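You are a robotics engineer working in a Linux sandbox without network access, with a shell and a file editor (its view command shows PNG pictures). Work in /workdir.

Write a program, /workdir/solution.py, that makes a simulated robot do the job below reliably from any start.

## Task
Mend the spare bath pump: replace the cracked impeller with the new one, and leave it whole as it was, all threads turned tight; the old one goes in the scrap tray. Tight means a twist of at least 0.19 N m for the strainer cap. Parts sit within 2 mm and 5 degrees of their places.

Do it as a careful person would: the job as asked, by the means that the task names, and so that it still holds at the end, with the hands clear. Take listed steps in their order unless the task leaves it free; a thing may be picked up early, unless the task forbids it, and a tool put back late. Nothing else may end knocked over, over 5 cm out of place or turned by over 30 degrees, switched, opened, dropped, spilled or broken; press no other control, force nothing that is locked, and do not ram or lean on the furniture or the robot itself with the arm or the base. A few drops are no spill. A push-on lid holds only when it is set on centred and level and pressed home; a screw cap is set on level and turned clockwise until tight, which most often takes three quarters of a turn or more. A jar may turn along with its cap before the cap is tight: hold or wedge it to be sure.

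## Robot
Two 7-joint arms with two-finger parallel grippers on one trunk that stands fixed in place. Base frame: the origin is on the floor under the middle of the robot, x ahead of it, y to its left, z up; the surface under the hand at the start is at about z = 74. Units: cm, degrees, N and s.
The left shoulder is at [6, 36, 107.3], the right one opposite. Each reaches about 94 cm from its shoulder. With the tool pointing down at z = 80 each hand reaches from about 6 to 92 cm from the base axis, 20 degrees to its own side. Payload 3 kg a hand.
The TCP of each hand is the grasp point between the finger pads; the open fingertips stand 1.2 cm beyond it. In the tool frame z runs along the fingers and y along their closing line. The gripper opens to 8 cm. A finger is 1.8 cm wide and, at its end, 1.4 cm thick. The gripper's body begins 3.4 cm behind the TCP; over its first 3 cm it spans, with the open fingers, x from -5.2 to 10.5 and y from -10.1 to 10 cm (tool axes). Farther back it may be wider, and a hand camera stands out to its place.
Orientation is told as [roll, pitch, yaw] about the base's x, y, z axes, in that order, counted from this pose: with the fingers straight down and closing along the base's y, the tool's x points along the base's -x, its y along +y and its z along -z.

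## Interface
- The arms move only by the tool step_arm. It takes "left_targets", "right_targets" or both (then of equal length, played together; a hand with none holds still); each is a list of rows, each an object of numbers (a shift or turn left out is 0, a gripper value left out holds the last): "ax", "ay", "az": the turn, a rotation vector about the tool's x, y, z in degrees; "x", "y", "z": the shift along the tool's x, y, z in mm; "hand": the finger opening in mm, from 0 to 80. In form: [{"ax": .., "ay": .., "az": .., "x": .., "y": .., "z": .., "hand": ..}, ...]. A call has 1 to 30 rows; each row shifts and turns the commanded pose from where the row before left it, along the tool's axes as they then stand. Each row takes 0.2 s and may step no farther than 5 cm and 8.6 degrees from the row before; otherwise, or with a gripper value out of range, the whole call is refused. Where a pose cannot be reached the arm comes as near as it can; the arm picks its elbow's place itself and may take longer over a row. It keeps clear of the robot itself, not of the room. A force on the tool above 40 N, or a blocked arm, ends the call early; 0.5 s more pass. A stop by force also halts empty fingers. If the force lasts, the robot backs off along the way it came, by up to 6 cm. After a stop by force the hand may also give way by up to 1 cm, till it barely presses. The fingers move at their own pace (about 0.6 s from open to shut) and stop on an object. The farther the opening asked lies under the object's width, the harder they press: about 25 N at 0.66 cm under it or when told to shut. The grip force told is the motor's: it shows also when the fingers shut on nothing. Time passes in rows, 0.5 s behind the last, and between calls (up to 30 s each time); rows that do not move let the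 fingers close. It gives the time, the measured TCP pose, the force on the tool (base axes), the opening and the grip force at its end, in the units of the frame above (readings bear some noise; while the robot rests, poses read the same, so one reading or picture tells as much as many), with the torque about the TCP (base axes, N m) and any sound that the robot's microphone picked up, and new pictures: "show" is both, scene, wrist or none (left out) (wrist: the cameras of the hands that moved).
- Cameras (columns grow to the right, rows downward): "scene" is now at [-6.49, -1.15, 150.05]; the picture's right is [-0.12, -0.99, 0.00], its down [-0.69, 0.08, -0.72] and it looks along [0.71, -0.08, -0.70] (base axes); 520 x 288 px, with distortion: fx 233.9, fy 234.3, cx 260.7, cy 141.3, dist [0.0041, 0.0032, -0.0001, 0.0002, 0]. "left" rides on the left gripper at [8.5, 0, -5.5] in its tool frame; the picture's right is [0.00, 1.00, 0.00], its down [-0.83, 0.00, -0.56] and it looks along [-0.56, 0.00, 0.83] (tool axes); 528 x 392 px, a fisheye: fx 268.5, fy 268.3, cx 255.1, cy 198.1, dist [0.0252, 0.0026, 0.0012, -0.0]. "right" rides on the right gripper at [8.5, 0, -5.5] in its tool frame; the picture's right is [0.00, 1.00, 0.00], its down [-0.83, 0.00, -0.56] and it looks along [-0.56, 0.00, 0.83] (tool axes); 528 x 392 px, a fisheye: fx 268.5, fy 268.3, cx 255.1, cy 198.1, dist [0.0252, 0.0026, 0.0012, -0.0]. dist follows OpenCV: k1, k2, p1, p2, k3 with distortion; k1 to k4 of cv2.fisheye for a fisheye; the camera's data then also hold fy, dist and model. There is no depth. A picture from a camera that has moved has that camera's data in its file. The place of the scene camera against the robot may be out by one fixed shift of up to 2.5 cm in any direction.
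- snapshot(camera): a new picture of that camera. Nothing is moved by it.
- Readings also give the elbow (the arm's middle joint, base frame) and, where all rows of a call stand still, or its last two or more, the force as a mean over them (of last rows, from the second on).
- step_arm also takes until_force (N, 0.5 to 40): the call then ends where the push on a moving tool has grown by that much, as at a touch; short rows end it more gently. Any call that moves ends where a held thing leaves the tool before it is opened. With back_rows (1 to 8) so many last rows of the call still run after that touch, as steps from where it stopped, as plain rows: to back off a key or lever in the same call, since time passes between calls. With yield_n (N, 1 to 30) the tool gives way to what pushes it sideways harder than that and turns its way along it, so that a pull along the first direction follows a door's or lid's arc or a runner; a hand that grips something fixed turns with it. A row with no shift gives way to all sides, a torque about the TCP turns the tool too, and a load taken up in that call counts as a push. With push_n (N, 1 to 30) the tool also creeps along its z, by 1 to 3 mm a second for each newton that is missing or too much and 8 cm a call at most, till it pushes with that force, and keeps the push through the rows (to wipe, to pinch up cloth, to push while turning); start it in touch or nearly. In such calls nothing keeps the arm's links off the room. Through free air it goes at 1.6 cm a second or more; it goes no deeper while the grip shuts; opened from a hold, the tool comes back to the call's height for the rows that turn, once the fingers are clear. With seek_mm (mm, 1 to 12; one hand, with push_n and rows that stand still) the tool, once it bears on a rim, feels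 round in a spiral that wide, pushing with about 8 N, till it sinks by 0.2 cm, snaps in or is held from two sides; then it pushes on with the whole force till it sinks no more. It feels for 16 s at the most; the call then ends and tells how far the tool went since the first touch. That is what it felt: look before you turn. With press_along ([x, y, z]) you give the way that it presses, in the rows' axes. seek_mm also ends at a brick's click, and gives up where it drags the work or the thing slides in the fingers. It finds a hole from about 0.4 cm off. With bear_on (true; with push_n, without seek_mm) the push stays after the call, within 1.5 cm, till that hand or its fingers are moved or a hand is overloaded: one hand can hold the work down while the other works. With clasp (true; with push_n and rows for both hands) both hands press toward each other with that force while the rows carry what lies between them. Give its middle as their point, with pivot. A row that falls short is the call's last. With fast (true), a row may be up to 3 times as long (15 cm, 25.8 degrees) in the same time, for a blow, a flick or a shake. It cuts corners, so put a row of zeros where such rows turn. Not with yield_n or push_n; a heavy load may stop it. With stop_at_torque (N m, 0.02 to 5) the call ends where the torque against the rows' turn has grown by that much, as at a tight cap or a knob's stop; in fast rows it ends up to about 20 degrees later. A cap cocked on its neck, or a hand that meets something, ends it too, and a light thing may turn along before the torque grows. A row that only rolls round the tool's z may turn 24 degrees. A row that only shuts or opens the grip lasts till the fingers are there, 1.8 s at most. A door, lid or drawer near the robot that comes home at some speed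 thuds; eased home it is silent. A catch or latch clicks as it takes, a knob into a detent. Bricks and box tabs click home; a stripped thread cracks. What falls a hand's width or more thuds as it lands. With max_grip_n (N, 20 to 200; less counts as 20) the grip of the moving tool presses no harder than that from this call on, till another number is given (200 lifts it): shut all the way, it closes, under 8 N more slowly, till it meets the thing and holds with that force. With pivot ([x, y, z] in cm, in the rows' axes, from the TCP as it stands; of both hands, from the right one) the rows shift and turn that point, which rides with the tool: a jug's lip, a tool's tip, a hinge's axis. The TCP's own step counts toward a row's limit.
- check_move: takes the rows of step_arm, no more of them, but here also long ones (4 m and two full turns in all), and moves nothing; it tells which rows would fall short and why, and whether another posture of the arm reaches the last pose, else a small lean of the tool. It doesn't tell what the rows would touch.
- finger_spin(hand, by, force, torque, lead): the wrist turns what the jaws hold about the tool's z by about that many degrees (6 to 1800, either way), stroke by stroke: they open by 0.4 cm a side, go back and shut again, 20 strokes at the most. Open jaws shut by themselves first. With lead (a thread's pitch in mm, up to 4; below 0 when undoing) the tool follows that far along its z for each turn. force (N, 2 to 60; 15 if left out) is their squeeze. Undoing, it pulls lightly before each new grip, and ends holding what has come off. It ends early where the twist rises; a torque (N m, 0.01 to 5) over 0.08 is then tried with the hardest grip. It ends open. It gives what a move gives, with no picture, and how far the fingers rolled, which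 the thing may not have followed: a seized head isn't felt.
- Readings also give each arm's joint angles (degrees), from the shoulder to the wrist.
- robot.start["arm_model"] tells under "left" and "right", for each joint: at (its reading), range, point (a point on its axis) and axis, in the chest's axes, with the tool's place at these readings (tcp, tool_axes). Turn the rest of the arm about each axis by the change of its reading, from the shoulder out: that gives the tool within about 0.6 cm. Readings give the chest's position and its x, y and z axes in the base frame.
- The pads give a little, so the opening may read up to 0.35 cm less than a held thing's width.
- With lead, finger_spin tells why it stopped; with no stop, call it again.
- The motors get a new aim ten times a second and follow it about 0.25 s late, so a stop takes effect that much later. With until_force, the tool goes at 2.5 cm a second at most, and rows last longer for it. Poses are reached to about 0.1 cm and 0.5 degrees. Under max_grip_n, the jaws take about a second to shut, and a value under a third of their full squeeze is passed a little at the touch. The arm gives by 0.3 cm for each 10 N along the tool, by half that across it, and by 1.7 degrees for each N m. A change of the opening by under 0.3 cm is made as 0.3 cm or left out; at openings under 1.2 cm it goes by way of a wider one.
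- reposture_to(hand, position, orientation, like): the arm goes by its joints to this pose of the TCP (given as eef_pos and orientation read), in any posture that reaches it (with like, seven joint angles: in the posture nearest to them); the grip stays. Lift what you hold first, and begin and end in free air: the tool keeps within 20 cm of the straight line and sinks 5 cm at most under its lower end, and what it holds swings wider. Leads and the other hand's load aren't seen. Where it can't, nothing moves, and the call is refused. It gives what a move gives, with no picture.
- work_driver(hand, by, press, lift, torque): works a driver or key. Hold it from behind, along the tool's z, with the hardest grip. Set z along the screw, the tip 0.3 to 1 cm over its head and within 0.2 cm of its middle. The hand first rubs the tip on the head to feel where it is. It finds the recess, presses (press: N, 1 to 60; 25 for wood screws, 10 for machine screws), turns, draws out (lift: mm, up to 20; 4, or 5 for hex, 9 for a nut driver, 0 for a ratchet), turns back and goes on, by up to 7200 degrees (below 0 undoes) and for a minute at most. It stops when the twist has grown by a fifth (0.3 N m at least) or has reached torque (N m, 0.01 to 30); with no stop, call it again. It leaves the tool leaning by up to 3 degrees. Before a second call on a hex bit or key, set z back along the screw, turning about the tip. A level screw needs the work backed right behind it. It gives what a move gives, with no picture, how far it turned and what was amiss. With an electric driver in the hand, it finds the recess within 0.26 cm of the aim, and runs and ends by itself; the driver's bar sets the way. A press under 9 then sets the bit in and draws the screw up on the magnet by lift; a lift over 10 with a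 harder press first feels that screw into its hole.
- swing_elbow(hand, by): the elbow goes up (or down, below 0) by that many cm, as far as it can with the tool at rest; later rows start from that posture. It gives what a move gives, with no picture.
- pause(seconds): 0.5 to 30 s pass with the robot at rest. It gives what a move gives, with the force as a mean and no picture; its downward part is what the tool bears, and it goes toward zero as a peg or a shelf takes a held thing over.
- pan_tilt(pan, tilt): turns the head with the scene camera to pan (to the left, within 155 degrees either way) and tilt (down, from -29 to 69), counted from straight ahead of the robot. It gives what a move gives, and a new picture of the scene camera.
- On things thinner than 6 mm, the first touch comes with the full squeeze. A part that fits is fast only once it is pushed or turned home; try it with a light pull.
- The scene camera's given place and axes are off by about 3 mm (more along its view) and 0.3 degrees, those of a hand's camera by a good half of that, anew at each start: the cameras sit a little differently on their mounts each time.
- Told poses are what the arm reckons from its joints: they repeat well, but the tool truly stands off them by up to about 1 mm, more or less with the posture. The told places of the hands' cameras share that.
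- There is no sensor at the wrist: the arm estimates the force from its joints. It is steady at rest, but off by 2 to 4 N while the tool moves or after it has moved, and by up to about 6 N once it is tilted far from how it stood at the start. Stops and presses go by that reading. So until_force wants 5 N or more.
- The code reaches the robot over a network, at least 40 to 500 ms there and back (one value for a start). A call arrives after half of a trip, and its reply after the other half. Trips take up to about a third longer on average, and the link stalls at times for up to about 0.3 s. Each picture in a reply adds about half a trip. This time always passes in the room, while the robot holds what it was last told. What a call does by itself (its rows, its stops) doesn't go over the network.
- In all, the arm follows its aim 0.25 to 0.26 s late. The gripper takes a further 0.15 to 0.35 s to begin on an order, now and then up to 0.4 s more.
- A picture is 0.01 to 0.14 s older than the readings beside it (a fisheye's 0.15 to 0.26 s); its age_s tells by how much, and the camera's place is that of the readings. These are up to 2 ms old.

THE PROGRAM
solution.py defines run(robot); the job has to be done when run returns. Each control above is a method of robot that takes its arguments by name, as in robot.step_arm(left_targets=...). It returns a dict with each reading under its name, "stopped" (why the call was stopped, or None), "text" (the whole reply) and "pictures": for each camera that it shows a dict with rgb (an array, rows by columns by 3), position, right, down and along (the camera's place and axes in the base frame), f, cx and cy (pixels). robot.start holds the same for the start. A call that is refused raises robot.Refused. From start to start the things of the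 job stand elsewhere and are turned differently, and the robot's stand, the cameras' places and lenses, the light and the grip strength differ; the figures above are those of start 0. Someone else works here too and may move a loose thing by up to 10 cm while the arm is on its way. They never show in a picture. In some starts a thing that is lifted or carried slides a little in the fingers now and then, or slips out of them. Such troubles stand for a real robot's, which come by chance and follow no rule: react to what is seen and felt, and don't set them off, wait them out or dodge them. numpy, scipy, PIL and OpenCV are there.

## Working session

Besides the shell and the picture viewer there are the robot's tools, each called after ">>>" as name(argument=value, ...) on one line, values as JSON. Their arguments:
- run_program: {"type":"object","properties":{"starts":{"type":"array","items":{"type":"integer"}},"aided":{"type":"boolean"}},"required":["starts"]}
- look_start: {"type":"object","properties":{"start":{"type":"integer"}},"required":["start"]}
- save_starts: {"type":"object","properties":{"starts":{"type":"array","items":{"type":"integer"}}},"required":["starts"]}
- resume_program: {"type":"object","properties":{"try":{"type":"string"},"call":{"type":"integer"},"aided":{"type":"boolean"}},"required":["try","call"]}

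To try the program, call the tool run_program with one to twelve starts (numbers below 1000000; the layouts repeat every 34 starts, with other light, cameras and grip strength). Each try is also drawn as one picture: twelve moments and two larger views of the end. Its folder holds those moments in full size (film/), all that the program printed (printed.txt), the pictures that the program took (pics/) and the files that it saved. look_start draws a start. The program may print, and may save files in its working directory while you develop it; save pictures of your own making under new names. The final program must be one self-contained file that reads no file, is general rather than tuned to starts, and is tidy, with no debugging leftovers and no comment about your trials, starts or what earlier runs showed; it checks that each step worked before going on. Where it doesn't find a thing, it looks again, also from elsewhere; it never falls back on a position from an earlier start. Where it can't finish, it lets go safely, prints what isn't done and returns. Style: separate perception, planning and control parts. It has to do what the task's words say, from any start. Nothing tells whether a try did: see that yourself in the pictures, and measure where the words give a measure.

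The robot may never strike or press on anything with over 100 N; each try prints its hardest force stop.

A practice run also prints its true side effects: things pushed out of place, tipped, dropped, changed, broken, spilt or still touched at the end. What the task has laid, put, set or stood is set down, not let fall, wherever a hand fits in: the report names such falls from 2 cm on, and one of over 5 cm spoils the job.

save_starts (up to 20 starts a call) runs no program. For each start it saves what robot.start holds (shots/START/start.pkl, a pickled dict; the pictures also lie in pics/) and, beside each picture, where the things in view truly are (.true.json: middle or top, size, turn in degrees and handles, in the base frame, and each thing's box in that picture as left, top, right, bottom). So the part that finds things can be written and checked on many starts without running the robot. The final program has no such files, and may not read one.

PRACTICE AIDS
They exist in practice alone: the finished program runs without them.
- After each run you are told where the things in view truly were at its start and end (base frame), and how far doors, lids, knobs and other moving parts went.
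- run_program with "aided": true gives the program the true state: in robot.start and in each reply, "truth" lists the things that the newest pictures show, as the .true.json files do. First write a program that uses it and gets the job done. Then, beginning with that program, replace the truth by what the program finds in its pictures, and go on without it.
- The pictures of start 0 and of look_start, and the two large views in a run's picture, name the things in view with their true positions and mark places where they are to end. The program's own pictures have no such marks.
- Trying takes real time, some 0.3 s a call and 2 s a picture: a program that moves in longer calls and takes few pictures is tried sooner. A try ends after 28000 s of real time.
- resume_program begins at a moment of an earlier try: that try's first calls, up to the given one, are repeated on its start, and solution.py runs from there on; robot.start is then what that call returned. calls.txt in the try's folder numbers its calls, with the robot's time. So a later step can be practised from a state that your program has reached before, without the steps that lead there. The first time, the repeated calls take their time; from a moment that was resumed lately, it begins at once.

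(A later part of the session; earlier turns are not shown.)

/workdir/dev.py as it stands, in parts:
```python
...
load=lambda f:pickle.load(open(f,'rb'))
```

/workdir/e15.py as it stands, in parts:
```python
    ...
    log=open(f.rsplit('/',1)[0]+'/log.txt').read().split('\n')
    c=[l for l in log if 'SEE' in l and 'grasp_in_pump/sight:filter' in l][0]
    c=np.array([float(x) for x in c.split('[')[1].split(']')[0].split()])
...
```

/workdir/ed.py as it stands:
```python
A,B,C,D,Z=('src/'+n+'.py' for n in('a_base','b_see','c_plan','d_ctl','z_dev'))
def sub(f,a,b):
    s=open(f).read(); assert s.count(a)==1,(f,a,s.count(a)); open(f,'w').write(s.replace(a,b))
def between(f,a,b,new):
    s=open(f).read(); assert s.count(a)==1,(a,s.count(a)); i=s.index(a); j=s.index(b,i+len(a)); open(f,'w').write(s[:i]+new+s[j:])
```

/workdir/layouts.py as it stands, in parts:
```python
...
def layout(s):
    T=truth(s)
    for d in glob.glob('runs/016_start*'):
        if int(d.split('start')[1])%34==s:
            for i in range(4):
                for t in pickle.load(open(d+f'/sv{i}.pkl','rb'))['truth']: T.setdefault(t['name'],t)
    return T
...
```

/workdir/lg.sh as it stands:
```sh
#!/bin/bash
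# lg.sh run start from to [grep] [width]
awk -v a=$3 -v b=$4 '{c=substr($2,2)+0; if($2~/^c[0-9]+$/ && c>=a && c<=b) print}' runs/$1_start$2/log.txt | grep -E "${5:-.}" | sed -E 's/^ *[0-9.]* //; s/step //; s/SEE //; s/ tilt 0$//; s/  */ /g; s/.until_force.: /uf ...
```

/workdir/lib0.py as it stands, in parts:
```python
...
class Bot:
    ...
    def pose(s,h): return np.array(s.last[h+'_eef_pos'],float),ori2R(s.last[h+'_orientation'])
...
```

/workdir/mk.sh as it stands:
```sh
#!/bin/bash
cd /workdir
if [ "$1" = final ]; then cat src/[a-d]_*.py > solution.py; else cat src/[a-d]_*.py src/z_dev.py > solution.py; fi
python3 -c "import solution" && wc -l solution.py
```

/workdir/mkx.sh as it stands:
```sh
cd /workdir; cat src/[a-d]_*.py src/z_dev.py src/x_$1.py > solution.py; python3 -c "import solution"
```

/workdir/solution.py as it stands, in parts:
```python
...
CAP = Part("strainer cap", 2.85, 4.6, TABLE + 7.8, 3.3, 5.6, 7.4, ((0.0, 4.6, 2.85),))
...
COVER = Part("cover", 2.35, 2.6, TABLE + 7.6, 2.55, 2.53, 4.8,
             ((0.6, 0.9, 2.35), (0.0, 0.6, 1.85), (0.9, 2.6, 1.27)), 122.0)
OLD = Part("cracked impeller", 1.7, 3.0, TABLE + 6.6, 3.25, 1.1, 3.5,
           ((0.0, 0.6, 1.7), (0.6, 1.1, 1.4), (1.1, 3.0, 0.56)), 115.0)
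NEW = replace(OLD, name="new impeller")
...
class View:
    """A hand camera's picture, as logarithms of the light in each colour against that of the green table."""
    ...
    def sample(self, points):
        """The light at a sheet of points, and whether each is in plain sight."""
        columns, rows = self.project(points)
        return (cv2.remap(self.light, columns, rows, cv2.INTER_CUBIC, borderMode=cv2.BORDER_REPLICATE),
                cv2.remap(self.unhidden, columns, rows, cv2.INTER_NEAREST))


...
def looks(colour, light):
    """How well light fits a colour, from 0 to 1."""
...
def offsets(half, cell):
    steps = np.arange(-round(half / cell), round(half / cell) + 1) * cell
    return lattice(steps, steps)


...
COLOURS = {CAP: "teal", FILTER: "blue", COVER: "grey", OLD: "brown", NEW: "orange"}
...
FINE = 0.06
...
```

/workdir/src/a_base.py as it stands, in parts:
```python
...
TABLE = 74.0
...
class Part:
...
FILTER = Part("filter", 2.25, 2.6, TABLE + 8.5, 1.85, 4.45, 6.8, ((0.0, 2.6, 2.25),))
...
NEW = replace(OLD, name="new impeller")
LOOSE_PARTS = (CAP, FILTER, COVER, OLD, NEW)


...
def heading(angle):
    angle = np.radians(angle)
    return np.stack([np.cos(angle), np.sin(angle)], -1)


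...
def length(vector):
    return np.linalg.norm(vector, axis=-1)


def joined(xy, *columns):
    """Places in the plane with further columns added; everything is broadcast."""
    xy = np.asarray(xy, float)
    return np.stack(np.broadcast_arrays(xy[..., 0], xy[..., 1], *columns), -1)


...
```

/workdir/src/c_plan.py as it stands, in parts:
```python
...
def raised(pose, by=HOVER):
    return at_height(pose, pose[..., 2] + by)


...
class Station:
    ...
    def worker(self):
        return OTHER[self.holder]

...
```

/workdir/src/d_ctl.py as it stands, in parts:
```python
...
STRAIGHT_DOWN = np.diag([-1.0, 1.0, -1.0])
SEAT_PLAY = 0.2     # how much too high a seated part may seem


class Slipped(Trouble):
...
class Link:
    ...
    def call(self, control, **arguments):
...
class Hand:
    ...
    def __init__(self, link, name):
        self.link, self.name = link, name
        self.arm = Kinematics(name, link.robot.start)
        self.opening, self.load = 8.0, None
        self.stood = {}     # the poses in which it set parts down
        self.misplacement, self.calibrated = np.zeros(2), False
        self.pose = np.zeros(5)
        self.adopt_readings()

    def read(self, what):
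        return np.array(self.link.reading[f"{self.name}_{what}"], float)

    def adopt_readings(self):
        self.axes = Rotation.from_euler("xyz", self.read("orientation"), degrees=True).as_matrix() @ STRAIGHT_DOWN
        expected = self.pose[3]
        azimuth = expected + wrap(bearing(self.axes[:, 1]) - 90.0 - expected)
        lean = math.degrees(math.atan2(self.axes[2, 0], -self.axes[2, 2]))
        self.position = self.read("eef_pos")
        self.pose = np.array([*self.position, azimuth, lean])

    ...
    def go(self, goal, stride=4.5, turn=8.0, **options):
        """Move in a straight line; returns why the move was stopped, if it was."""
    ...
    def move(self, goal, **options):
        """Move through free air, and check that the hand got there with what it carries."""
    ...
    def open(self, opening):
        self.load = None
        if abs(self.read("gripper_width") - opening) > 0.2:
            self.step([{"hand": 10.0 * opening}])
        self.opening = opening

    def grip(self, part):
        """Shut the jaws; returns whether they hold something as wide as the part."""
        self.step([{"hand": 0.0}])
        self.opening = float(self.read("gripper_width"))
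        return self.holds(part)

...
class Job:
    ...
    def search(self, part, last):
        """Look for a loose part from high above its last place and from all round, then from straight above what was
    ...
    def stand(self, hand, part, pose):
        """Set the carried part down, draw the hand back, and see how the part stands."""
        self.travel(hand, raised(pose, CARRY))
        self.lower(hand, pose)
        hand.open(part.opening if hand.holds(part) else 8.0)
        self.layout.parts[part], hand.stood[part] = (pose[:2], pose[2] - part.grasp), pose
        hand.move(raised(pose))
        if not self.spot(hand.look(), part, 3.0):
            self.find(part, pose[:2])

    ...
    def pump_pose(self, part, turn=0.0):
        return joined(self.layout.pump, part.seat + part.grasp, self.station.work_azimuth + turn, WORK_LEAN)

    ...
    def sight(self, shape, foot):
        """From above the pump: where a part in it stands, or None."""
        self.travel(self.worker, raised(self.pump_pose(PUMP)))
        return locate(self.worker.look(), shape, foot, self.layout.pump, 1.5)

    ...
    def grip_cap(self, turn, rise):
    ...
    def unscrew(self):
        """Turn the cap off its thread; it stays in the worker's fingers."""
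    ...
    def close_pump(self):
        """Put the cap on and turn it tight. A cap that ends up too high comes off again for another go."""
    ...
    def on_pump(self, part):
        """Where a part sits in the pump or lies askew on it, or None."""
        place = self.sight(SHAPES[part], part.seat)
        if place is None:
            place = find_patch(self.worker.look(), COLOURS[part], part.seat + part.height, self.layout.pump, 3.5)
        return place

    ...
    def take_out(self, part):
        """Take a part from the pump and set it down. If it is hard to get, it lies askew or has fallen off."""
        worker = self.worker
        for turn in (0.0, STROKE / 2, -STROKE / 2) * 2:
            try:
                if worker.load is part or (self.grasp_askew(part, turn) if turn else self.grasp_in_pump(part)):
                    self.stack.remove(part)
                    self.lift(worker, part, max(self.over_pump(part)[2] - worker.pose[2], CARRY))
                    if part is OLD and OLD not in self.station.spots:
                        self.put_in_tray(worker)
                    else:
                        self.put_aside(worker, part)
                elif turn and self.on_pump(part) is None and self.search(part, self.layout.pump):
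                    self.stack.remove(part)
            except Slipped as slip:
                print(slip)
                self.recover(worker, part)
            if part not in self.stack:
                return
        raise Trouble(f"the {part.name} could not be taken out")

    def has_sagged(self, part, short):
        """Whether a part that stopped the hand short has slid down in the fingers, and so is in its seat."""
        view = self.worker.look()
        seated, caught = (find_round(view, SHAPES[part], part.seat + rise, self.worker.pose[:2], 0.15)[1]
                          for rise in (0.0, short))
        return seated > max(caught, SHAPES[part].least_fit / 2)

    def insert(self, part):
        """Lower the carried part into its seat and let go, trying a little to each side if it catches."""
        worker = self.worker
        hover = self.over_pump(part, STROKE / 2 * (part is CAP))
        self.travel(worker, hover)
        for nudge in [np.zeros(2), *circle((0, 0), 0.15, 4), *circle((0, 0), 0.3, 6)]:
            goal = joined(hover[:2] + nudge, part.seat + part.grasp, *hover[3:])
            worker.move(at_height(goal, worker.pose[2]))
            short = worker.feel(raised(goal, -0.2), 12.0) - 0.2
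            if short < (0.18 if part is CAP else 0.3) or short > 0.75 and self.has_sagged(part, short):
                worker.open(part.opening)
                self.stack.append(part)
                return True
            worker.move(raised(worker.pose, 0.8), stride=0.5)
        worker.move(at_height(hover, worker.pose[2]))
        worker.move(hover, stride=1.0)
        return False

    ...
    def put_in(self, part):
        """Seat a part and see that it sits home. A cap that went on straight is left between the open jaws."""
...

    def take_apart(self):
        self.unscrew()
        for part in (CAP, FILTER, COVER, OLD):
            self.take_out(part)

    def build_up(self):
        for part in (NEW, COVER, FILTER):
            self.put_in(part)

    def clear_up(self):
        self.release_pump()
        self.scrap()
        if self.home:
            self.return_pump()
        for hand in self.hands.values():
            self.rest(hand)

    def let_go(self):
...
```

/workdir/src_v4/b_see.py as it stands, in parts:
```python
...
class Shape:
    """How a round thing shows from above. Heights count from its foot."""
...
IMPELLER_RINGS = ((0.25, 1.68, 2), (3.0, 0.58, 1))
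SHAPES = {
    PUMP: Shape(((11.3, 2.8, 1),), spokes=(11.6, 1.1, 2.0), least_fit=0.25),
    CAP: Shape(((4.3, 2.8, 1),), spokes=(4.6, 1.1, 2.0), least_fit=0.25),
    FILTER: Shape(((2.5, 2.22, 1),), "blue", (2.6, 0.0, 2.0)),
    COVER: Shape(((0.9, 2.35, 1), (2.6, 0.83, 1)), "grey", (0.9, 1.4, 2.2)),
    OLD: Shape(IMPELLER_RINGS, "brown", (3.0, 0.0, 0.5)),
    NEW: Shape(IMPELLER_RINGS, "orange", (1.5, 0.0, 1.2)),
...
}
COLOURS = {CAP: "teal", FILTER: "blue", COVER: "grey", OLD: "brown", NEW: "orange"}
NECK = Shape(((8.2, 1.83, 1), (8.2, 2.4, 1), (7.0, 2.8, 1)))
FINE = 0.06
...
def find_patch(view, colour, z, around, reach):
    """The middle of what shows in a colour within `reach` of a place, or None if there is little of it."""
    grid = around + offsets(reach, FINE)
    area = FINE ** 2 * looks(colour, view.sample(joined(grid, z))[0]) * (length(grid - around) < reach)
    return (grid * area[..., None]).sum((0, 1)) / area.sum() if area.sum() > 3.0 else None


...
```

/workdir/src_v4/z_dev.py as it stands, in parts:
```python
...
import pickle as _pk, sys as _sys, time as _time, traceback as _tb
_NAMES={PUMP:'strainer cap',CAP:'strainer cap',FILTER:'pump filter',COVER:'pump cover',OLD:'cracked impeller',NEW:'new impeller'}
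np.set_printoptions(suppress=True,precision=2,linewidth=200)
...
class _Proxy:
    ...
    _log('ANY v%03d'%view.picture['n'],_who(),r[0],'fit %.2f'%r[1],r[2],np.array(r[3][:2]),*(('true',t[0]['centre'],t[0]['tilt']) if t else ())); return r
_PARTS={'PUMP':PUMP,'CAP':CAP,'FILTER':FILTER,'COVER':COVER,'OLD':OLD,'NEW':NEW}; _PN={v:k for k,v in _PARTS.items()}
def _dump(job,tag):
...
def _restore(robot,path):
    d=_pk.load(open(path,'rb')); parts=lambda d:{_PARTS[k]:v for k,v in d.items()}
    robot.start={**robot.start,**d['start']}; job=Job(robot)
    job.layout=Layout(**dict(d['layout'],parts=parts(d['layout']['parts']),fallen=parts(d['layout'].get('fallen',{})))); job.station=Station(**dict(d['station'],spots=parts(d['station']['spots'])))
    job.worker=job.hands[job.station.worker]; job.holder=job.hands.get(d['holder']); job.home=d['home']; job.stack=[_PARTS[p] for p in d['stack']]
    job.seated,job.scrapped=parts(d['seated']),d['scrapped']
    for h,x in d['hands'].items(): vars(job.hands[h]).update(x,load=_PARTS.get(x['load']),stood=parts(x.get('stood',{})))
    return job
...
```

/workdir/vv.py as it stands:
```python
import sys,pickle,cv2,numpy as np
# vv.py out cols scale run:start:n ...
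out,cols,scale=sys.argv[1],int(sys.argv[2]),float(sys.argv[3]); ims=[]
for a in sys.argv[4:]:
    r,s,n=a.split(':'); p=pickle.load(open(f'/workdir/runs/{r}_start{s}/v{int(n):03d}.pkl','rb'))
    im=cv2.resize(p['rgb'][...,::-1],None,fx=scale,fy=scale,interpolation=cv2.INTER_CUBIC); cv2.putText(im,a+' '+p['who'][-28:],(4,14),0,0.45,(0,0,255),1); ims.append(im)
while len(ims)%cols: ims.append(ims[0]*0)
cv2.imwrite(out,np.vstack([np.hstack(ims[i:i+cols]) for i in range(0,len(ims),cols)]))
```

>>> resume_program(try="036_start112", call=148, aided=true)

```text
start 112: the program ran to its end; ended at 275 s after 34 calls; force stops 0; side effects: pump body is still touched; pump filter is still touched; picture: runs/043_start112/film.png
truly, at the start (base frame, cm): spare bath pump middle [77.0, 11.6, 78.1], turned 108.0 degrees; new impeller middle [80.7, 25.6, 75.9], turned 103.0 degrees; pump filter middle [78.0, 11.9, 83.8], turned 108.0 degrees; strainer cap middle [78.0, 11.9, 83.3], turned 108.0 degrees; pump scrap top [79.3, -20.4, 74.4], turned 88.0 degrees; spare bath pump leaflet middle [50.6, 3.3, 87.3], turned 76.0 degrees; yellow t-shirt middle [52.2, 41.6, 77.2], its own corners (two of the hem, then the upper outer ends) [[60.1, 42.0, 74.1], [52.9, 41.2, 74.1], [47.3, 51.4, 74.1], [57.7, 33.9, 74.1]], the middle of its top edge [43.8, 43.8, 74.5], 20% lying open; scrap tray middle [79.3, -20.4, 74.8], turned 88.0 degrees; blue shorts middle [53.1, -39.5, 77.4], its own corners (two of the hem, then the upper outer ends) [[57.7, -40.6, 74.1], [56.8, -27.6, 74.1], [46.4, -27.7, 74.5], [43.8, -42.5, 74.2]], the middle of its top edge [51.1, -32.0, 74.1], 18% lying open; spares dish middle [80.7, 25.6, 74.8], turned 103.0 degrees
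truly, at the end (base frame, cm): spare bath pump middle [74.1, 10.8, 78.1], turned 4.0 degrees; new impeller middle [80.7, 25.6, 75.9], turned 103.0 degrees; pump cover middle [74.2, 9.7, 82.9], turned 19.0 degrees; pump filter middle [74.1, 9.7, 89.0], turned 19.0 degrees; strainer cap middle [72.1, 35.9, 76.3], turned 164.0 degrees; cracked impeller middle [74.2, 9.7, 82.1], turned 4.0 degrees; pump scrap top [79.3, -20.4, 74.4], turned 88.0 degrees; spares dish middle [80.7, 25.6, 74.8], turned 103.0 degrees; spare bath pump leaflet middle [50.6, 3.3, 87.3], turned 76.0 degrees; scrap tray middle [79.3, -20.4, 74.8], turned 88.0 degrees; yellow t-shirt middle [52.2, 41.6, 77.2], its own corners (two of the hem, then the upper outer ends) [[60.1, 42.0, 74.1], [52.9, 41.2, 74.1], [47.3, 51.4, 74.1], [57.7, 33.9, 74.1]], the middle of its top edge [43.8, 43.8, 74.5], 20% lying open
none[-0.9 -0.6 -2.1]:S(4,4) twist[-0.5 -1.  -1.8]:S(19,19) press[0.3 0.4 4.7]:S(19,19) press[-1.8 -0.6  4.7]:S(-11,-11) side[ 4.4 -0.9 -0.3]:f(19,19)
```

```bash
cd /workdir && cat > src/x_stick.py <<'E'
def _tr(hand):
    r=hand.link.call('snapshot',camera=hand.name); return {t['name'][5:]:t for t in r['truth'] if t['name'] in('pump cover','pump filter')}
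def _yaw(t): return [v for k,v in t.items() if 'turn' in k or 'yaw' in k][0]
def run(robot):
    R=_Proxy(robot); job=_restore(R,'/workdir/runs/036_start112/s139_take_out_FILTER.pkl'); w=job.worker; L=job.layout; out=[]
    w.adopt_readings(); p=joined(w.pose[:2],*job.pump_pose(FILTER)[2:])
    def check(name):
        t=_tr(job.holder); c,f=t['cover'],t['filter']; stuck=c['foot_top_z'][0]>82
        out.append('%s:%s%s'%(name,'S' if stuck else 'f','' if _yaw(c)==_yaw(f) else '(%d)'%(_yaw(c)-_yaw(f)))); return stuck
    def plain():
        w.go(p,stride=0.5); w.open(5.2); w.grip(FILTER); w.go(raised(p,1.2),stride=0.6); return check('p')
    def remedy(k):
        w.go(p,stride=0.5); q=p.copy(); q[:2]+=0.7*heading(k*135.); w.go(q); F=length(w.read('force')[:2])
        w.go(raised(q,0.5),stride=0.25); w.go(raised(p,1.2),stride=0.6); return check('r%.0f'%F)
    try:
        w.opening=4.35; w.move(raised(p,1.2)); stuck=check('0'); k=0
        for _ in range(60):
            k+=1; stuck=remedy(k) if stuck else plain()
    except Exception: print(_tb.format_exc()[-500:])
    print(' '.join(out))
    open('log.txt','w').write('\n'.join(_LOG)+'\n')
E
bash mkx.sh stick
```

```text
(no output)
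```

>>> resume_program(try="036_start112", call=148, aided=true)

```text
start 112: the program ran to its end; ended at 480 s after 302 calls; force stops 0; side effects: pump body is still touched; pump filter is still touched; picture: runs/044_start112/film.png
truly, at the start (base frame, cm): spare bath pump middle [77.0, 11.6, 78.1], turned 108.0 degrees; new impeller middle [80.7, 25.6, 75.9], turned 103.0 degrees; pump filter middle [78.0, 11.9, 83.8], turned 108.0 degrees; strainer cap middle [78.0, 11.9, 83.3], turned 108.0 degrees; pump scrap top [79.3, -20.4, 74.4], turned 88.0 degrees; spare bath pump leaflet middle [50.6, 3.3, 87.3], turned 76.0 degrees; yellow t-shirt middle [52.2, 41.6, 77.2], its own corners (two of the hem, then the upper outer ends) [[60.1, 42.0, 74.1], [52.9, 41.2, 74.1], [47.3, 51.4, 74.1], [57.7, 33.9, 74.1]], the middle of its top edge [43.8, 43.8, 74.5], 20% lying open; scrap tray middle [79.3, -20.4, 74.8], turned 88.0 degrees; blue shorts middle [53.1, -39.5, 77.4], its own corners (two of the hem, then the upper outer ends) [[57.7, -40.6, 74.1], [56.8, -27.6, 74.1], [46.4, -27.7, 74.5], [43.8, -42.5, 74.2]], the middle of its top edge [51.1, -32.0, 74.1], 18% lying open; spares dish middle [80.7, 25.6, 74.8], turned 103.0 degrees
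truly, at the end (base frame, cm): spare bath pump middle [74.1, 10.8, 78.1], turned 4.0 degrees; new impeller middle [80.7, 25.6, 75.9], turned 103.0 degrees; pump cover middle [74.2, 9.8, 83.7], turned 2.0 degrees; pump filter middle [74.1, 9.8, 85.0], turned 2.0 degrees; strainer cap middle [72.1, 35.9, 76.3], turned 164.0 degrees; cracked impeller middle [74.2, 9.8, 82.1], turned 2.0 degrees; pump scrap top [79.3, -20.4, 74.4], turned 88.0 degrees; spares dish middle [80.7, 25.6, 74.8], turned 103.0 degrees; spare bath pump leaflet middle [50.6, 3.3, 87.3], turned 76.0 degrees; scrap tray middle [79.3, -20.4, 74.8], turned 88.0 degrees; yellow t-shirt middle [52.2, 41.6, 77.2], its own corners (two of the hem, then the upper outer ends) [[60.1, 42.0, 74.1], [52.9, 41.2, 74.1], [47.3, 51.4, 74.1], [57.7, 33.9, 74.1]], the middle of its top edge [43.8, 43.8, 74.5], 20% lying open
0:S r6:f p:f p:f p:S r8:S r6:S r6:S r8:S r8:S r5:S r8:S r9:S r6:S r7:S r6:S r9:S r7:S r6:S r7:S r9:S r7:S r6:S r7:S r9:S r7:S r6:S r9:S r8:S r8:S r6:S r7:S r9:S r7:S(-1) r5:S r9:S r10:S r7:S r7:S r6:S r8:S r5:S r5:S r7:f p:f(-1) p:f(-1) p:S r7:S r9:S r7:S r5:S r8:S r9:S r7:S r6:S r7:S r10:S r8:S r4:S r7:S r7:f
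```

```bash
cd /workdir && cat dev.py | head -30; cat > e20.py <<'E'
import glob,pickle,sys,numpy as np
from solution import *
from solution import _fa
import solution as S
def area(view,colour,z,around,reach=3.5):
    grid=around+offsets(reach,FINE)
    return (FINE**2*looks(colour,view.sample(joined(grid,z))[0])*(length(grid-around)<reach)).sum()
for d in sorted(glob.glob('runs/036_start*')+glob.glob('runs/035_start*')):
    row={}
    for f in sorted(glob.glob(d+'/v*.pkl')):
        p=pickle.load(open(f,'rb'))
        if 'grasp_in_pump/sight' not in p['who']: continue
        pose,mis,_=p['hand'][p['cam']]; v=View(p,mis); nm=p['who'].split(':')[1][:6]
        row.setdefault(nm,[round(area(v,COLOURS[q],q.seat+q.height,pose[:2]),1) for q in (CAP,FILTER,COVER,OLD,NEW)])
    print(d[5:],' '.join(k+str([float(x) for x in v]).replace(' ','') for k,v in row.items()))
E
./mk.sh; python3 e20.py
```

```text
import pickle,time,sys,glob
for f in sorted(glob.glob('/workdir/src/[a-d]_*.py')): exec(compile(open(f).read(),f,'exec'))
np.set_printoptions(suppress=True,precision=2,linewidth=220)
load=lambda f:pickle.load(open(f,'rb'))
1963 solution.py
035_start13 filter[0.4000000059604645,17.5,2.0,0.0,0.0] cover[0.10000000149011612,0.0,13.600000381469727,0.8999999761581421,0.0] cracke[0.10000000149011612,0.0,4.0,5.0,0.0]
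035_start18 filter[0.20000000298023224,16.399999618530273,4.900000095367432,0.0,0.0] cover[0.10000000149011612,0.0,16.799999237060547,1.100000023841858,0.0] cracke[0.10000000149011612,0.0,8.0,5.400000095367432,0.10000000149011612]
035_start20 filter[0.10000000149011612,16.399999618530273,3.4000000953674316,0.0,0.0] cover[0.0,0.0,13.199999809265137,1.2000000476837158,0.0] cracke[0.0,0.0,5.5,7.199999809265137,0.0]
035_start21 filter[0.10000000149011612,16.700000762939453,4.0,0.6000000238418579,0.4000000059604645] cover[0.0,0.0,15.899999618530273,1.7999999523162842,0.5] cracke[0.0,0.0,6.400000095367432,6.300000190734863,0.10000000149011612]
035_start24 filter[4.900000095367432,17.399999618530273,2.799999952316284,0.0,0.0] cover[4.199999809265137,0.0,12.300000190734863,1.2999999523162842,0.0] cracke[2.299999952316284,0.0,5.099999904632568,6.199999809265137,0.10000000149011612]
035_start25 filter[0.10000000149011612,16.299999237060547,3.700000047683716,0.10000000149011612,0.0] cover[0.0,0.0,13.199999809265137,1.2000000476837158,0.0] cracke[0.0,0.0,5.300000190734863,6.599999904632568,0.0]
035_start26 filter[2.200000047683716,16.399999618530273,2.0,0.4000000059604645,0.0] cover[1.399999976158142,0.5,13.0,1.399999976158142,0.0] cracke[0.10000000149011612,0.4000000059604645,5.099999904632568,3.799999952316284,0.10000000149011612]
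035_start29 
035_start30 filter[2.700000047683716,16.100000381469727,3.9000000953674316,0.0,0.0] cover[2.299999952316284,0.0,14.300000190734863,1.100000023841858,0.0] cracke[1.7999999523162842,0.0,6.099999904632568,6.199999809265137,0.0]
035_start31 filter[3.0999999046325684,17.899999618530273,3.0,0.10000000149011612,0.0] cover[3.0,0.0,13.899999618530273,1.2999999523162842,0.0] cracke[2.799999952316284,0.0,5.300000190734863,5.599999904632568,0.10000000149011612]
035_start32 filter[0.10000000149011612,16.799999237060547,3.799999952316284,0.699999988079071,0.8999999761581421] cover[0.0,0.0,15.0,1.7999999523162842,0.8999999761581421] cracke[0.0,0.0,5.900000095367432,6.599999904632568,0.699999988079071]
035_start33 filter[0.20000000298023224,17.399999618530273,3.0999999046325684,0.0,0.0] cover[0.10000000149011612,0.10000000149011612,14.600000381469727,1.100000023841858,0.0] cracke[0.0,0.0,6.800000190734863,4.699999809265137,0.0]
036_start102 filter[5.900000095367432,17.0,2.9000000953674316,0.0,0.0] cover[6.900000095367432,0.0,14.600000381469727,1.100000023841858,0.0] cracke[5.800000190734863,0.0,5.0,5.5,0.0]
036_start103 filter[0.20000000298023224,17.200000762939453,2.200000047683716,0.0,0.0] cover[0.0,0.0,14.5,1.0,0.0] cracke[0.0,0.0,4.300000190734863,5.400000095367432,0.0]
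036_start104 filter[4.599999904632568,17.5,3.4000000953674316,0.0,0.0] cover[4.5,0.0,15.800000190734863,1.100000023841858,0.0] cracke[4.5,0.0,5.800000190734863,5.5,0.0]
036_start105 filter[4.099999904632568,16.200000762939453,2.9000000953674316,0.20000000298023224,0.0] cover[3.9000000953674316,0.0,12.899999618530273,1.2000000476837158,0.0] cracke[3.799999952316284,0.0,5.199999809265137,6.599999904632568,0.10000000149011612]
036_start106 filter[3.700000047683716,16.5,3.4000000953674316,0.0,0.0] cover[3.5,0.0,14.300000190734863,1.100000023841858,0.0] cracke[3.4000000953674316,0.0,5.800000190734863,5.900000095367432,0.0]
036_start107 filter[0.4000000059604645,18.100000381469727,3.4000000953674316,0.0,0.0] cover[0.20000000298023224,0.0,16.600000381469727,1.2999999523162842,0.0] cracke[0.10000000149011612,0.0,5.900000095367432,6.400000095367432,0.10000000149011612]
036_start108 filter[0.20000000298023224,16.600000381469727,3.4000000953674316,0.0,0.0] cover[0.10000000149011612,1.100000023841858,16.0,1.2000000476837158,0.0] cracke[0.10000000149011612,1.100000023841858,6.5,5.800000190734863,0.10000000149011612]
036_start109 filter[1.2000000476837158,16.0,3.0,0.0,0.0] cover[0.4000000059604645,0.0,13.100000381469727,1.0,0.0] cracke[0.0,0.0,7.099999904632568,3.200000047683716,0.0]
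036_start110 filter[0.5,17.100000381469727,3.200000047683716,0.0,0.0] cover[0.30000001192092896,0.0,15.0,1.2000000476837158,0.0] cracke[0.30000001192092896,0.0,5.599999904632568,5.5,0.0]
036_start111 filter[0.20000000298023224,17.0,3.5999999046325684,0.0,0.0] cover[0.10000000149011612,0.0,16.100000381469727,1.2999999523162842,0.0] cracke[0.10000000149011612,0.0,6.300000190734863,5.800000190734863,0.0]
036_start112 filter[0.800000011920929,16.100000381469727,2.700000047683716,0.0,0.0] cover[0.4000000059604645,0.0,3.299999952316284,5.300000190734863,0.10000000149011612]
036_start131 filter[0.20000000298023224,15.899999618530273,2.700000047683716,0.5,0.10000000149011612] cover[0.0,0.0,13.300000190734863,1.399999976158142,0.0] cracke[0.0,0.0,4.5,6.0,0.10000000149011612]
```

```bash
cd /workdir && python3 - <<'E'
from ed import *
sub(A,'''LOOSE_PARTS = (CAP, FILTER, COVER, OLD, NEW)
''','''PAIR = Part("cover with the filter on it", 2.35, 3.5, COVER.seat, 1.8, 4.6, 6.8, ((0.6, 3.5, 2.3), (0.0, 0.6, 1.85)))
LOOSE_PARTS = (CAP, FILTER, COVER, OLD, NEW, PAIR)
''')
sub(B,'''    OLD: Shape(IMPELLER_RINGS, "brown"''','''    PAIR: Shape(((3.4, 2.22, 1),), "blue", (3.5, 0.0, 2.0)),
    OLD: Shape(IMPELLER_RINGS, "brown"''')
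sub(B,'''COLOURS = {CAP: "teal", FILTER: "blue", COVER: "grey", OLD: "brown", NEW: "orange"}
''','''COLOURS = {CAP: "teal", FILTER: "blue", COVER: "grey", PAIR: "blue", OLD: "brown", NEW: "orange"}
LEAST_PATCH = {"teal": 9.0, "blue": 6.0, "grey": 9.5, "brown": 3.0, "orange": 3.0}    # the bare pump shows less
''')
sub(B,'''if area.sum() > 3.0 else None''','''if area.sum() > LEAST_PATCH[colour] else None''')
sub(D,'''                elif turn and self.on_pump(part) is None and self.search(part, self.layout.pump):''','''                elif turn < 0 and self.search(part, self.layout.pump):''')
sub(D,'''        self.layout.parts[part], hand.stood[part] = (pose[:2], pose[2] - part.grasp), pose
''','''        self.layout.parts[part], hand.stood[part] = (pose[:2], pose[2] - part.grasp), hand.pose
''')
sub(D,'''        self.stood = {}     # the poses in which it set parts down''','''        self.stood = {}     # the poses in which it let parts go''')
sub(D,'''            if short < (0.18 if part is CAP else 0.3) or short > 0.75 and self.has_sagged(part, short):''','''            if short < SHORTFALL.get(part, 0.3) or short > 0.75 and self.has_sagged(part, short):''')
sub(D,'''SEAT_PLAY = 0.2     # how much too high a seated part may seem
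''','''SEAT_PLAY = 0.2     # how much too high a seated part may seem
SHORTFALL = {CAP: 0.18, PAIR: 0.5}    # how far above its seat a part may stop; with the pair, the fingers meet the neck
''')
between(D,'''    def take_apart(self):
''','''    def clear_up''','''    def take_apart(self):
        self.unscrew()
        self.take_out(CAP)
        self.take_out(FILTER)
        if self.cover_came_along():
            print("the cover came out with the filter, so they go back in together")
            self.stack.remove(COVER)
            self.layout.parts[PAIR] = self.layout.parts.pop(FILTER)
        else:
            self.take_out(COVER)
        self.take_out(OLD)

    def build_up(self):
        for part in (NEW, PAIR) if PAIR in self.layout.parts else (NEW, COVER, FILTER):
            self.put_in(part)

''')
sub(D,'''    def has_sagged(self''','''    def cover_came_along(self):
        """The cover may cling to the filter. Then the filter has met the table early, and the cover's seat is empty."""
        stood = self.worker.stood.get(FILTER)
        early = stood is not None and stood[2] > TABLE + FILTER.grasp + 0.6
        return early and self.sight(SHAPES[COVER], COVER.seat) is None

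    def has_sagged(self''')
sub(Z,"NEW:'new impeller'}","NEW:'new impeller',PAIR:'pump filter'}")
sub(Z,"'OLD':OLD,'NEW':NEW}","'OLD':OLD,'NEW':NEW,'PAIR':PAIR}")
E
cat > src/x_pair.py <<'E'
def run(robot):
    R=_Proxy(robot); job=_restore(R,'/workdir/runs/036_start112/s139_take_out_FILTER.pkl'); w=job.worker; L=job.layout
    try:
        w.adopt_readings(); w.opening=4.35; w.load=FILTER
        job.unscrew=lambda:None; f=job.take_out; job.take_out=lambda p: None if p is CAP else f(p)
        job.take_apart(); job.take_out=f; del job.unscrew
        job.build_up(); job.close_pump(); job.clear_up()
    except Exception: print(_tb.format_exc()[-500:])
    open('log.txt','w').write('\n'.join(_LOG)+'\n')
E
bash mkx.sh pair;  awk 'length>120 {print FILENAME": "FNR": "length": "$0}' src/[a-d]_*.py
```

```text
(no output)
```

>>> resume_program(try="036_start112", call=148, aided=true)

```text
start 112: the program ran to its end; ended at 589 s after 240 calls; force stops 0; side effects: none; picture: runs/045_start112/film.png
truly, at the start (base frame, cm): spare bath pump middle [77.0, 11.6, 78.1], turned 108.0 degrees; new impeller middle [80.7, 25.6, 75.9], turned 103.0 degrees; pump filter middle [78.0, 11.9, 83.8], turned 108.0 degrees; strainer cap middle [78.0, 11.9, 83.3], turned 108.0 degrees; pump scrap top [79.3, -20.4, 74.4], turned 88.0 degrees; spare bath pump leaflet middle [50.6, 3.3, 87.3], turned 76.0 degrees; yellow t-shirt middle [52.2, 41.6, 77.2], its own corners (two of the hem, then the upper outer ends) [[60.1, 42.0, 74.1], [52.9, 41.2, 74.1], [47.3, 51.4, 74.1], [57.7, 33.9, 74.1]], the middle of its top edge [43.8, 43.8, 74.5], 20% lying open; scrap tray middle [79.3, -20.4, 74.8], turned 88.0 degrees; blue shorts middle [53.1, -39.5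, 77.4], its own corners (two of the hem, then the upper outer ends) [[57.7, -40.6, 74.1], [56.8, -27.6, 74.1], [46.4, -27.7, 74.5], [43.8, -42.5, 74.2]], the middle of its top edge [51.1, -32.0, 74.1], 18% lying open; spares dish middle [80.7, 25.6, 74.8], turned 103.0 degrees
truly, at the end (base frame, cm): spare bath pump middle [77.1, 11.2, 78.1], turned 110.0 degrees; pump filter middle [78.0, 11.6, 83.8], turned 114.0 degrees; strainer cap middle [78.1, 11.6, 83.3], turned 126.0 degrees; cracked impeller middle [79.2, -20.6, 75.9], turned -46.0 degrees; pump scrap top [79.3, -20.4, 74.4], turned 88.0 degrees; blue shorts middle [53.1, -39.5, 77.4], its own corners (two of the hem, then the upper outer ends) [[57.7, -40.6, 74.1], [56.8, -27.6, 74.1], [46.4, -27.7, 74.5], [43.8, -42.5, 74.2]], the middle of its top edge [51.1, -32.0, 74.1], 18% lying open; yellow t-shirt middle [52.2, 41.6, 77.2], its own corners (two of the hem, then the upper outer ends) [[60.1, 42.0, 74.1], [52.9, 41.2, 74.1], [47.3, 51.4, 74.1], [57.7, 33.9, 74.1]], the middle of its top edge [43.8, 43.8, 74.5], 20% lying open
the cover came out with the filter, so they go back in together
the cap is home and bore a twist of 0.46 N m
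```

```bash
cd /workdir && ./lg.sh 045 112 0 240 'cover_with|cover_came' 190 | grep -v "travel" | sed 's/cover_with_the_filter_on_it/PAIR/'
```

```text
c15 v002 cover_came_along/sight: cover foot 81.60 [74.24 9.75] fit 0.11 off [0. -0.05] err [8.24 -16.15] [74.0, 76.6]
c49 l put_in/take:PAIR 1 68.0 [74.22, 9.81, 89.8] F [0.2, 0.3, -1.4] Tz 0.0 0.03 w 6.75 0.1 
c52 v008 put_in/take/spot:PAIR filter foot 74.00 [66.08 25.99] fit 0.59 off [-0.24 -0.21] err [0.08 0.09] [74.9, 77.5]
c53 l put_in/take/grasp:PAIR 1 [66.07, 26.0, 81.28] F [-0.2, 0.4, -1.8] Tz 0.06 -0.02 w 6.75 0.0 
c54 l put_in/take/grasp:PAIR 11 {uf8.0} [66.09, 25.99, 75.83] F [-0.9, 0.0, -1.6] Tz 0.13 -0.06 w 6.75 0.0 
c55 v009 put_in/take/grasp/in_jaws:PAIR filter foot 74.00 [66.11 25.97] fit 0.54 off [0.03 -0.03] err [0.11 0.07] [74.9, 77.5]
c56 l put_in/take/grasp:PAIR 1 0.0 [66.09, 26.0, 75.79] F [-1.0, -0.1, -1.5] Tz 0.09 -0.07 w 4.45 34.0 
c57 l put_in/take/lift:PAIR 3 [66.09, 26.0, 78.82] F [-0.1, -0.2, -2.7] Tz -0.12 -0.05 w 4.45 33.7 
c62 l put_in/insert:PAIR 1 [74.24, 9.83, 88.92] F [-1.0, -0.4, -1.9] Tz 0.01 -0.03 w 4.45 34.0 
c63 l put_in/insert:PAIR 12 {uf12.0} [74.29, 9.79, 83.71] F [-2.5, 0.0, 6.7] Tz 0.01 -0.06 w 4.45 34.4 
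c64 l put_in/insert:PAIR 1 68.0 [74.3, 9.8, 83.71] F [-0.8, 0.5, -1.7] Tz -0.07 -0.08 w 6.75 0.2 
c65 l put_in/sits_home:PAIR 2 [74.24, 9.77, 88.9] F [-0.6, -2.1, -1.6] Tz -0.03 -0.02 w 6.75 0.0 
c68 v010 put_in/sits_home/sight:PAIR filter foot 81.60 [74.24 9.73] fit 0.45 off [-0. -0.07] err [0.04 0.03] [82.5, 85.2]
```

```bash
cd /workdir && cat > nm.py <<'E'
import sys,re,glob,collections
for d in sorted(glob.glob('runs/%s_start*'%sys.argv[1])):
    L=open(d+'/log.txt').read().split('\n'); c=collections.Counter(); fmax=0; lows=[]
    for l in L:
        for k in ('recover','make_out','/tip','grasp_askew','rescue','pass_on','REFUSED','has_sagged'):
            if k in l and (' SEE ' in l or ' ANY ' in l or ' step ' in l or k=='REFUSED'): c[k]+=1
        if 'insert:' in l and 'until_force' in l: c['ins']+=1
        if re.search(r'/grasp:\S* +1 +0\.0',l): c['grasp']+=1
        if re.search(r'unscrew/grip_cap(/grasp)?:\S* +1 +0\.0',l): c['un']+=1
        if re.search(r'screw_on/grip_cap(/grasp)?:\S* +1 +0\.0',l): c['on']+=1
        if re.search(r'shift_pump/lift',l): c['shift']+=1
        m=re.search(r'F \[([^\]]*)\]',l)
        if m:
            f=sum(float(x)**2 for x in m.group(1).split(','))**.5
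            if f>fmax: fmax,who=f,l.split()[4]
        m=re.search(r'SEE (v\d+) (\S+) .*fit (\S+)',l)
        if m and float(m.group(3))<0.28: lows.append(m.group(1)+':'+m.group(2).split('/')[-1][:18]+'='+m.group(3))
    print(d[5:],dict(c),'F%.0f'%fmax,who[-28:],lows[:6])
E
python3 nm.py 036
```

```text
036_start102 {'grasp': 12, 'shift': 2, 'un': 16, 'ins': 4, 'recover': 6, 'make_out': 4, 'on': 16} F9 unscrew/cap_is_free: ['v047:in_jaws:cracked_im=0.23']
036_start103 {'grasp': 12, 'shift': 2, 'un': 15, 'ins': 7, 'on': 16, 'pass_on': 7} F8 unscrew/cap_is_free: []
036_start104 {'grasp': 11, 'shift': 2, 'un': 15, 'ins': 4, 'on': 16, 'make_out': 4} F8 unscrew/cap_is_free: ['v042:spot:cracked_impel=0.00', 'v042:spot:cracked_impel=0.06']
036_start105 {'grasp': 12, 'shift': 2, 'recover': 6, 'make_out': 4, 'un': 16, 'ins': 4, 'on': 15} F9 unscrew/cap_is_free: []
036_start106 {'grasp': 11, 'shift': 2, 'un': 16, 'ins': 4, 'on': 16} F9 unscrew/cap_is_free: []
036_start107 {'grasp': 12, 'shift': 2, 'un': 16, 'ins': 8, '/tip': 21, 'make_out': 9, 'on': 15, 'pass_on': 7} F9 unscrew/cap_is_free: ['v031:spot:cover=0.00', 'v051:in_jaws:cracked_im=0.24']
036_start108 {'grasp': 12, 'shift': 2, 'un': 16, 'ins': 4, 'on': 16, 'pass_on': 7, 'make_out': 4} F10 unscrew/cap_is_free: ['v045:spot:cracked_impel=0.00', 'v045:spot:cracked_impel=0.04']
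036_start109 {'grasp': 11, 'shift': 2, 'un': 16, 'ins': 4, 'on': 15} F12 unscrew/cap_is_free: ['v009:in_jaws:pump=0.26', 'v048:in_jaws:pump=0.26']
036_start110 {'grasp': 11, 'shift': 2, 'un': 15, 'ins': 7, 'on': 16} F11 p/put_in/insert:strainer_cap ['v043:in_jaws:cracked_im=0.26']
036_start111 {'grasp': 11, 'shift': 2, 'un': 15, 'ins': 4, 'on': 16} F9 unscrew/cap_is_free: []
036_start112 {'grasp': 5, 'shift': 1, 'un': 15, 'grasp_askew': 28} F9 unscrew/cap_is_free: ['v023:sight:cover=0.07', 'v025:sight:cover=0.07', 'v027:sight:cover=0.06', 'v029:sight:cover=0.08', 'v031:sight:cover=0.07', 'v033:sight:cover=0.06']
036_start131 {'grasp': 12, 'shift': 2, 'pass_on': 7, 'un': 15, 'ins': 4, 'on': 15} F9 unscrew/cap_is_free: []
```

```bash
cd /workdir && for s in 103 107 110; do echo == $s; ./lg.sh 036 $s 0 500 'insert:.*until' 150 | sed 's/put_in\///; s/the force on the tool.*//'; done; echo; grep -n "v031" runs/036_start107/log.txt | cut -c1-60; ./lg.sh 036 107 185 270 'lower|lift|spot|ANY|/tip:|plan_tipping|stand:' 170 | sed 's/the force on the tool.*//' | head -40
```

```text
== 103
c205 l insert:new 11 {uf12.0} [71.12, 3.67, 83.88] F [-1.3, -0.6, 4.4] Tz 0.09 0.57 w 1.07 26.7 
c225 l insert:cover 12 {uf12.0} [71.13, 3.68, 84.14] F [0.4, -0.5, 3.3] Tz -0.04 0.79 w 2.52 27.0 
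c246 l insert:filter 11 {uf12.0} [71.16, 3.72, 84.36] F [-0.2, -0.5, 3.6] Tz 0.17 0.31 w 4.45 27.1 
c267 l close_pump/insert:cap 14 {uf12.0} [71.15, 3.65, 85.34] F [-1.6, -0.6, 6.6] Tz 0.14 0.44 w 5.69 27.4 
c270 l close_pump/insert:cap 2 {uf12.0} [71.27, 3.71, 85.66] F [0.7, -1.3, -0.5] Tz 0.05 0.58 w 5.69 27.0 STOP row 2 
c273 l close_pump/insert:cap 4 {uf12.0} [71.19, 3.72, 85.34] F [-1.0, -2.5, 7.4] Tz 0.09 0.5 w 5.69 26.9 
c276 l close_pump/insert:cap 2 {uf12.0} [71.03, 3.68, 85.1] F [0.0, -0.3, 3.8] Tz 0.13 0.3 w 5.69 26.6 
== 107
c209 l insert:new 11 {uf12.0} [71.29, 4.15, 83.87] F [-0.5, 0.0, 4.1] Tz -0.13 -0.18 w 1.06 43.0 
c276 l insert:cover 12 {uf12.0} [71.31, 4.16, 84.77] F [1.2, -0.1, -0.6] Tz -0.22 -0.39 w 2.46 43.2 STOP row 12 
c279 l insert:cover 4 {uf12.0} [71.41, 4.25, 84.78] F [0.1, -0.6, -0.4] Tz -0.11 -0.25 w 2.46 42.4 STOP row 4 
c282 l insert:cover 4 {uf12.0} [71.21, 4.32, 84.78] F [1.2, -1.4, 1.1] Tz -0.17 -0.23 w 2.46 42.9 STOP row 4 
c285 l insert:cover 4 {uf12.0} [71.14, 4.28, 84.78] F [0.6, -0.1, 0.9] Tz 0.06 -0.08 w 2.46 43.1 STOP row 4 
c288 l insert:cover 4 {uf12.0} [71.27, 4.04, 84.18] F [0.9, -0.1, 3.0] Tz -0.24 -0.14 w 2.46 43.2 
c309 l insert:filter 11 {uf12.0} [71.26, 4.17, 84.38] F [-0.4, -2.9, 4.0] Tz -0.09 -0.29 w 4.46 42.5 
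c330 l close_pump/insert:cap 14 {uf12.0} [71.3, 4.12, 85.22] F [-1.6, -1.7, 5.8] Tz 0.09 -0.21 w 5.59 42.9 
== 110
c210 l insert:new 11 {uf12.0} [71.34, -1.49, 83.86] F [-1.9, -0.9, 7.2] Tz -0.28 -0.23 w 1.07 40.4 
c230 l insert:cover 12 {uf12.0} [71.37, -1.5, 84.13] F [-2.0, 0.5, 7.4] Tz -0.13 -0.24 w 2.46 39.8 
c253 l insert:filter 11 {uf12.0} [71.37, -1.48, 84.33] F [0.3, -1.1, 4.4] Tz -0.13 -0.15 w 4.45 39.9 
c274 l close_pump/insert:cap 14 {uf12.0} [71.41, -1.52, 85.29] F [0.4, -1.5, 7.6] Tz -0.21 -0.15 w 5.62 40.3 
c277 l close_pump/insert:cap 2 {uf12.0} [71.5, -1.48, 85.36] F [-0.8, -1.9, 11.1] Tz -0.2 -0.07 w 5.62 39.6 
c280 l close_pump/insert:cap 2 {uf12.0} [71.38, -1.41, 85.3] F [2.3, -3.3, 7.5] Tz -0.21 -0.17 w 5.62 39.4 
c283 l close_pump/insert:cap 2 {uf12.0} [71.23, -1.48, 85.05] F [3.4, -2.9, 3.9] Tz -0.19 -0.17 w 5.62 39.6 

216: 335.9 c218 SEE v031 put_in/take/spot:cover pump_cover f
217: 335.9 c218 SEE v031 put_in/take/spot:cover pump_cover f
c187 l take_out/lift:cracked 6 [71.14, 4.06, 88.97] F [0.8, 0.2, -1.6] Tz -0.19 -0.14 w 1.07 42.6 
c192 l take_out/put_aside/stand/lower:cracked 12 {uf5.0} [75.51, 10.34, 77.22] F [-0.1, -0.2, -0.5] Tz 0.01 -0.2 w 1.04 43.5 STOP row 12 
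c193 l take_out/put_aside/stand:cracked 1 35.0 [75.51, 10.34, 77.22] F [0.0, -0.5, -0.9] Tz 0.0 -0.2 w 3.54 0.0 
c194 l take_out/put_aside/stand:cracked 2 [75.42, 10.36, 82.69] F [1.5, -1.2, -2.8] Tz -0.18 -0.25 w 3.54 0.0 
c195 v027 take_out/put_aside/stand/spot:cracked cracked foot 74.00 [75.3 10.29] fit 0.33 off [-0.15 -0.04]
c198 v028 put_in/take/spot:new new foot 74.40 [81.39 24.79] fit 0.51 off [0.59 -0.01]
c203 l put_in/take/lift:new 3 [81.37, 24.81, 80.6] F [0.4, -1.8, -0.8] Tz -0.12 -0.21 w 1.04 42.9 
c218 v031 put_in/take/spot:cover cover foot 74.00 [85.39 13.74] fit 0.00 off [0.07 1.45]
c218 v031 put_in/take/spot:cover cover foot 74.00 [80.77 6.82] fit 0.46 off [-4.55 -5.48]
c218 CALC plan_tipping [80.77 6.82 75.7 -150. 10. 10. ]
c219 l put_in/take/tip:cover 1 71.0 [85.33, 12.31, 82.05] F [-0.4, -1.5, -1.4] Tz 0.05 -0.25 w 7.06 0.0 
c225 l put_in/take/tip:cover 11 {uf8.0} [80.82, 6.83, 76.69] F [-0.3, -0.2, 2.2] Tz -0.15 -0.24 w 7.06 0.2 STOP row 11 
c226 l put_in/take/tip:cover 4 [80.74, 6.8, 82.11] F [-1.4, 0.1, 0.8] Tz -0.36 -0.17 w 7.06 0.1 
c231 ANY v032 put_in/take/find/search/make_out:cover [81.21 7.18] fit 0.44 0.0 []
c234 ANY v033 put_in/take/find/search/make_out:cover [81.16 7.12] fit 0.51 180.0 [0. 15.]
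c234 CALC plan_tipping [81.16 7.12 75.85 -150. 10. 48. ]
c239 l put_in/take/tip:cover 11 {uf8.0} [81.17, 7.19, 75.9] F [-1.1, -1.6, 1.6] Tz -0.13 -0.35 w 7.06 0.0 
c240 l put_in/take/tip:cover 1 0.0 [81.2, 7.15, 75.86] F [-1.5, -1.8, 0.4] Tz -0.1 -0.35 w 4.53 43.3 
c241 l put_in/take/tip/lift:cover 3 [81.16, 7.15, 78.79] F [-1.6, -2.3, 0.8] Tz -0.24 -0.39 w 4.53 43.1 
c251 l put_in/take/tip/lower:cover 12 {uf5.0} [79.14, 37.04, 76.67] F [2.0, -1.1, -1.6] Tz -0.24 -0.44 w 4.51 41.7 STOP row 10 
c252 l put_in/take/tip/lower:cover 4 {uf8.0} [79.19, 37.07, 76.58] F [1.5, -1.4, -1.8] Tz -0.3 -0.33 w 4.51 42.9 STOP row 3 
c253 l put_in/take/tip:cover 1 51.3 [79.2, 37.12, 76.58] F [1.4, -0.3, -1.3] Tz -0.36 -0.32 w 5.12 0.2 
c254 l put_in/take/tip:cover 1 71.0 [79.2, 37.12, 76.58] F [1.3, -0.4, -1.5] Tz -0.34 -0.34 w 7.11 0.1 
c255 l put_in/take/tip:cover 4 [79.16, 37.15, 82.07] F [0.1, -1.3, -0.2] Tz -0.16 -0.32 w 7.11 0.1 
c258 ANY v034 put_in/take/find/search/make_out:cover [79.99 36. ] fit 0.45 0.0 []
c261 ANY v035 put_in/take/find/search/make_out:cover [79.94 35.87] fit 0.50 0.0 []
c265 v036 put_in/take/spot:cover cover foot 74.00 [79.89 36.08] fit 0.47 off [-0.05 0.21]
c270 l put_in/take/lift:cover 3 [79.84, 36.1, 79.6] F [-1.0, -1.4, -1.8] Tz 0.07 -0.49 w 2.5 42.8 
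```

```bash
cd /workdir && python3 vv.py view/a.png 2 1 036:107:31 036:107:32 036:107:33 036:107:35; ./lg.sh 036 107 0 224 'plan_station|find_pump|/tip' 420 | tail -12
```

```text
c22 repo l prepare/find_pump/look_down_on/travel: 0 [76.92, 16.11, 94.85] F [1.5, -0.3, 0.9] Tz -0.22 0.0 w 8.0 0.1 
c23 v007 prepare/find_pump: cap foot 74.00 [75.48 12.2 ] fit 0.44 off [0.68 -0.2 ]
c23 CALC plan_station (Station(holder='right', place=([71.48, 4.2 ]), hold_azimuth=(-90.0), work_azimuth=(75.0), spots={Part(name='cracked impeller', radius=1.7, height=3.0, seat=80.6, grasp=3.25, width=1.1, opening=3.5, drums=((0.0, 0.6, 1.7), (0.6, 1.1, 1.4), (1.1, 3.0, 0.56)), side_tilt=115.0): ([75.48, 12.2 , 77.25, 60. , 32. ]), Part(name='strainer cap', radius=2.85, height=4.6, seat=81.8, grasp=3.3, width=5.6, 
c36 l prepare/find_pump/look_down_on/travel: 10 [70.4, 0.06, 94.84] F [-0.1, 0.9, -0.1] Tz -0.33 0.0 w 7.95 0.0 
c37 repo l prepare/find_pump/look_down_on/travel: 0 [70.39, 0.03, 94.83] F [0.4, 0.7, -0.2] Tz -0.34 0.0 w 7.95 0.0 
c38 v010 prepare/find_pump: cap foot 74.00 [71.45 4.33] fit 0.46 off [-0.08 0.14]
c219 l put_in/take/tip:cover 1 71.0 [85.33, 12.31, 82.05] F [-0.4, -1.5, -1.4] Tz 0.05 -0.25 w 7.06 0.0 
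c220 l put_in/take/tip/travel:cover 6 [67.48, 24.79, 88.0] F [-1.6, -2.9, -1.3] Tz 0.09 -0.15 w 7.06 0.1 
c221 repo l put_in/take/tip/travel:cover 0 [67.54, 24.78, 87.99] F [-1.3, -2.6, -1.4] Tz -0.04 -0.13 w 7.06 0.0 
c222 l put_in/take/tip/travel:cover 17 [74.16, 15.78, 84.64] F [1.1, -0.9, -1.2] Tz -0.07 -0.13 w 7.06 0.1 
c223 l put_in/take/tip/travel:cover 17 [80.76, 6.84, 81.26] F [0.0, -1.0, 1.3] Tz -0.16 -0.33 w 7.06 0.0 
c224 repo l put_in/take/tip/travel:cover 0 [80.74, 6.85, 81.23] F [-0.2, -0.9, 1.0] Tz -0.17 -0.33 w 7.06 0.1 
```

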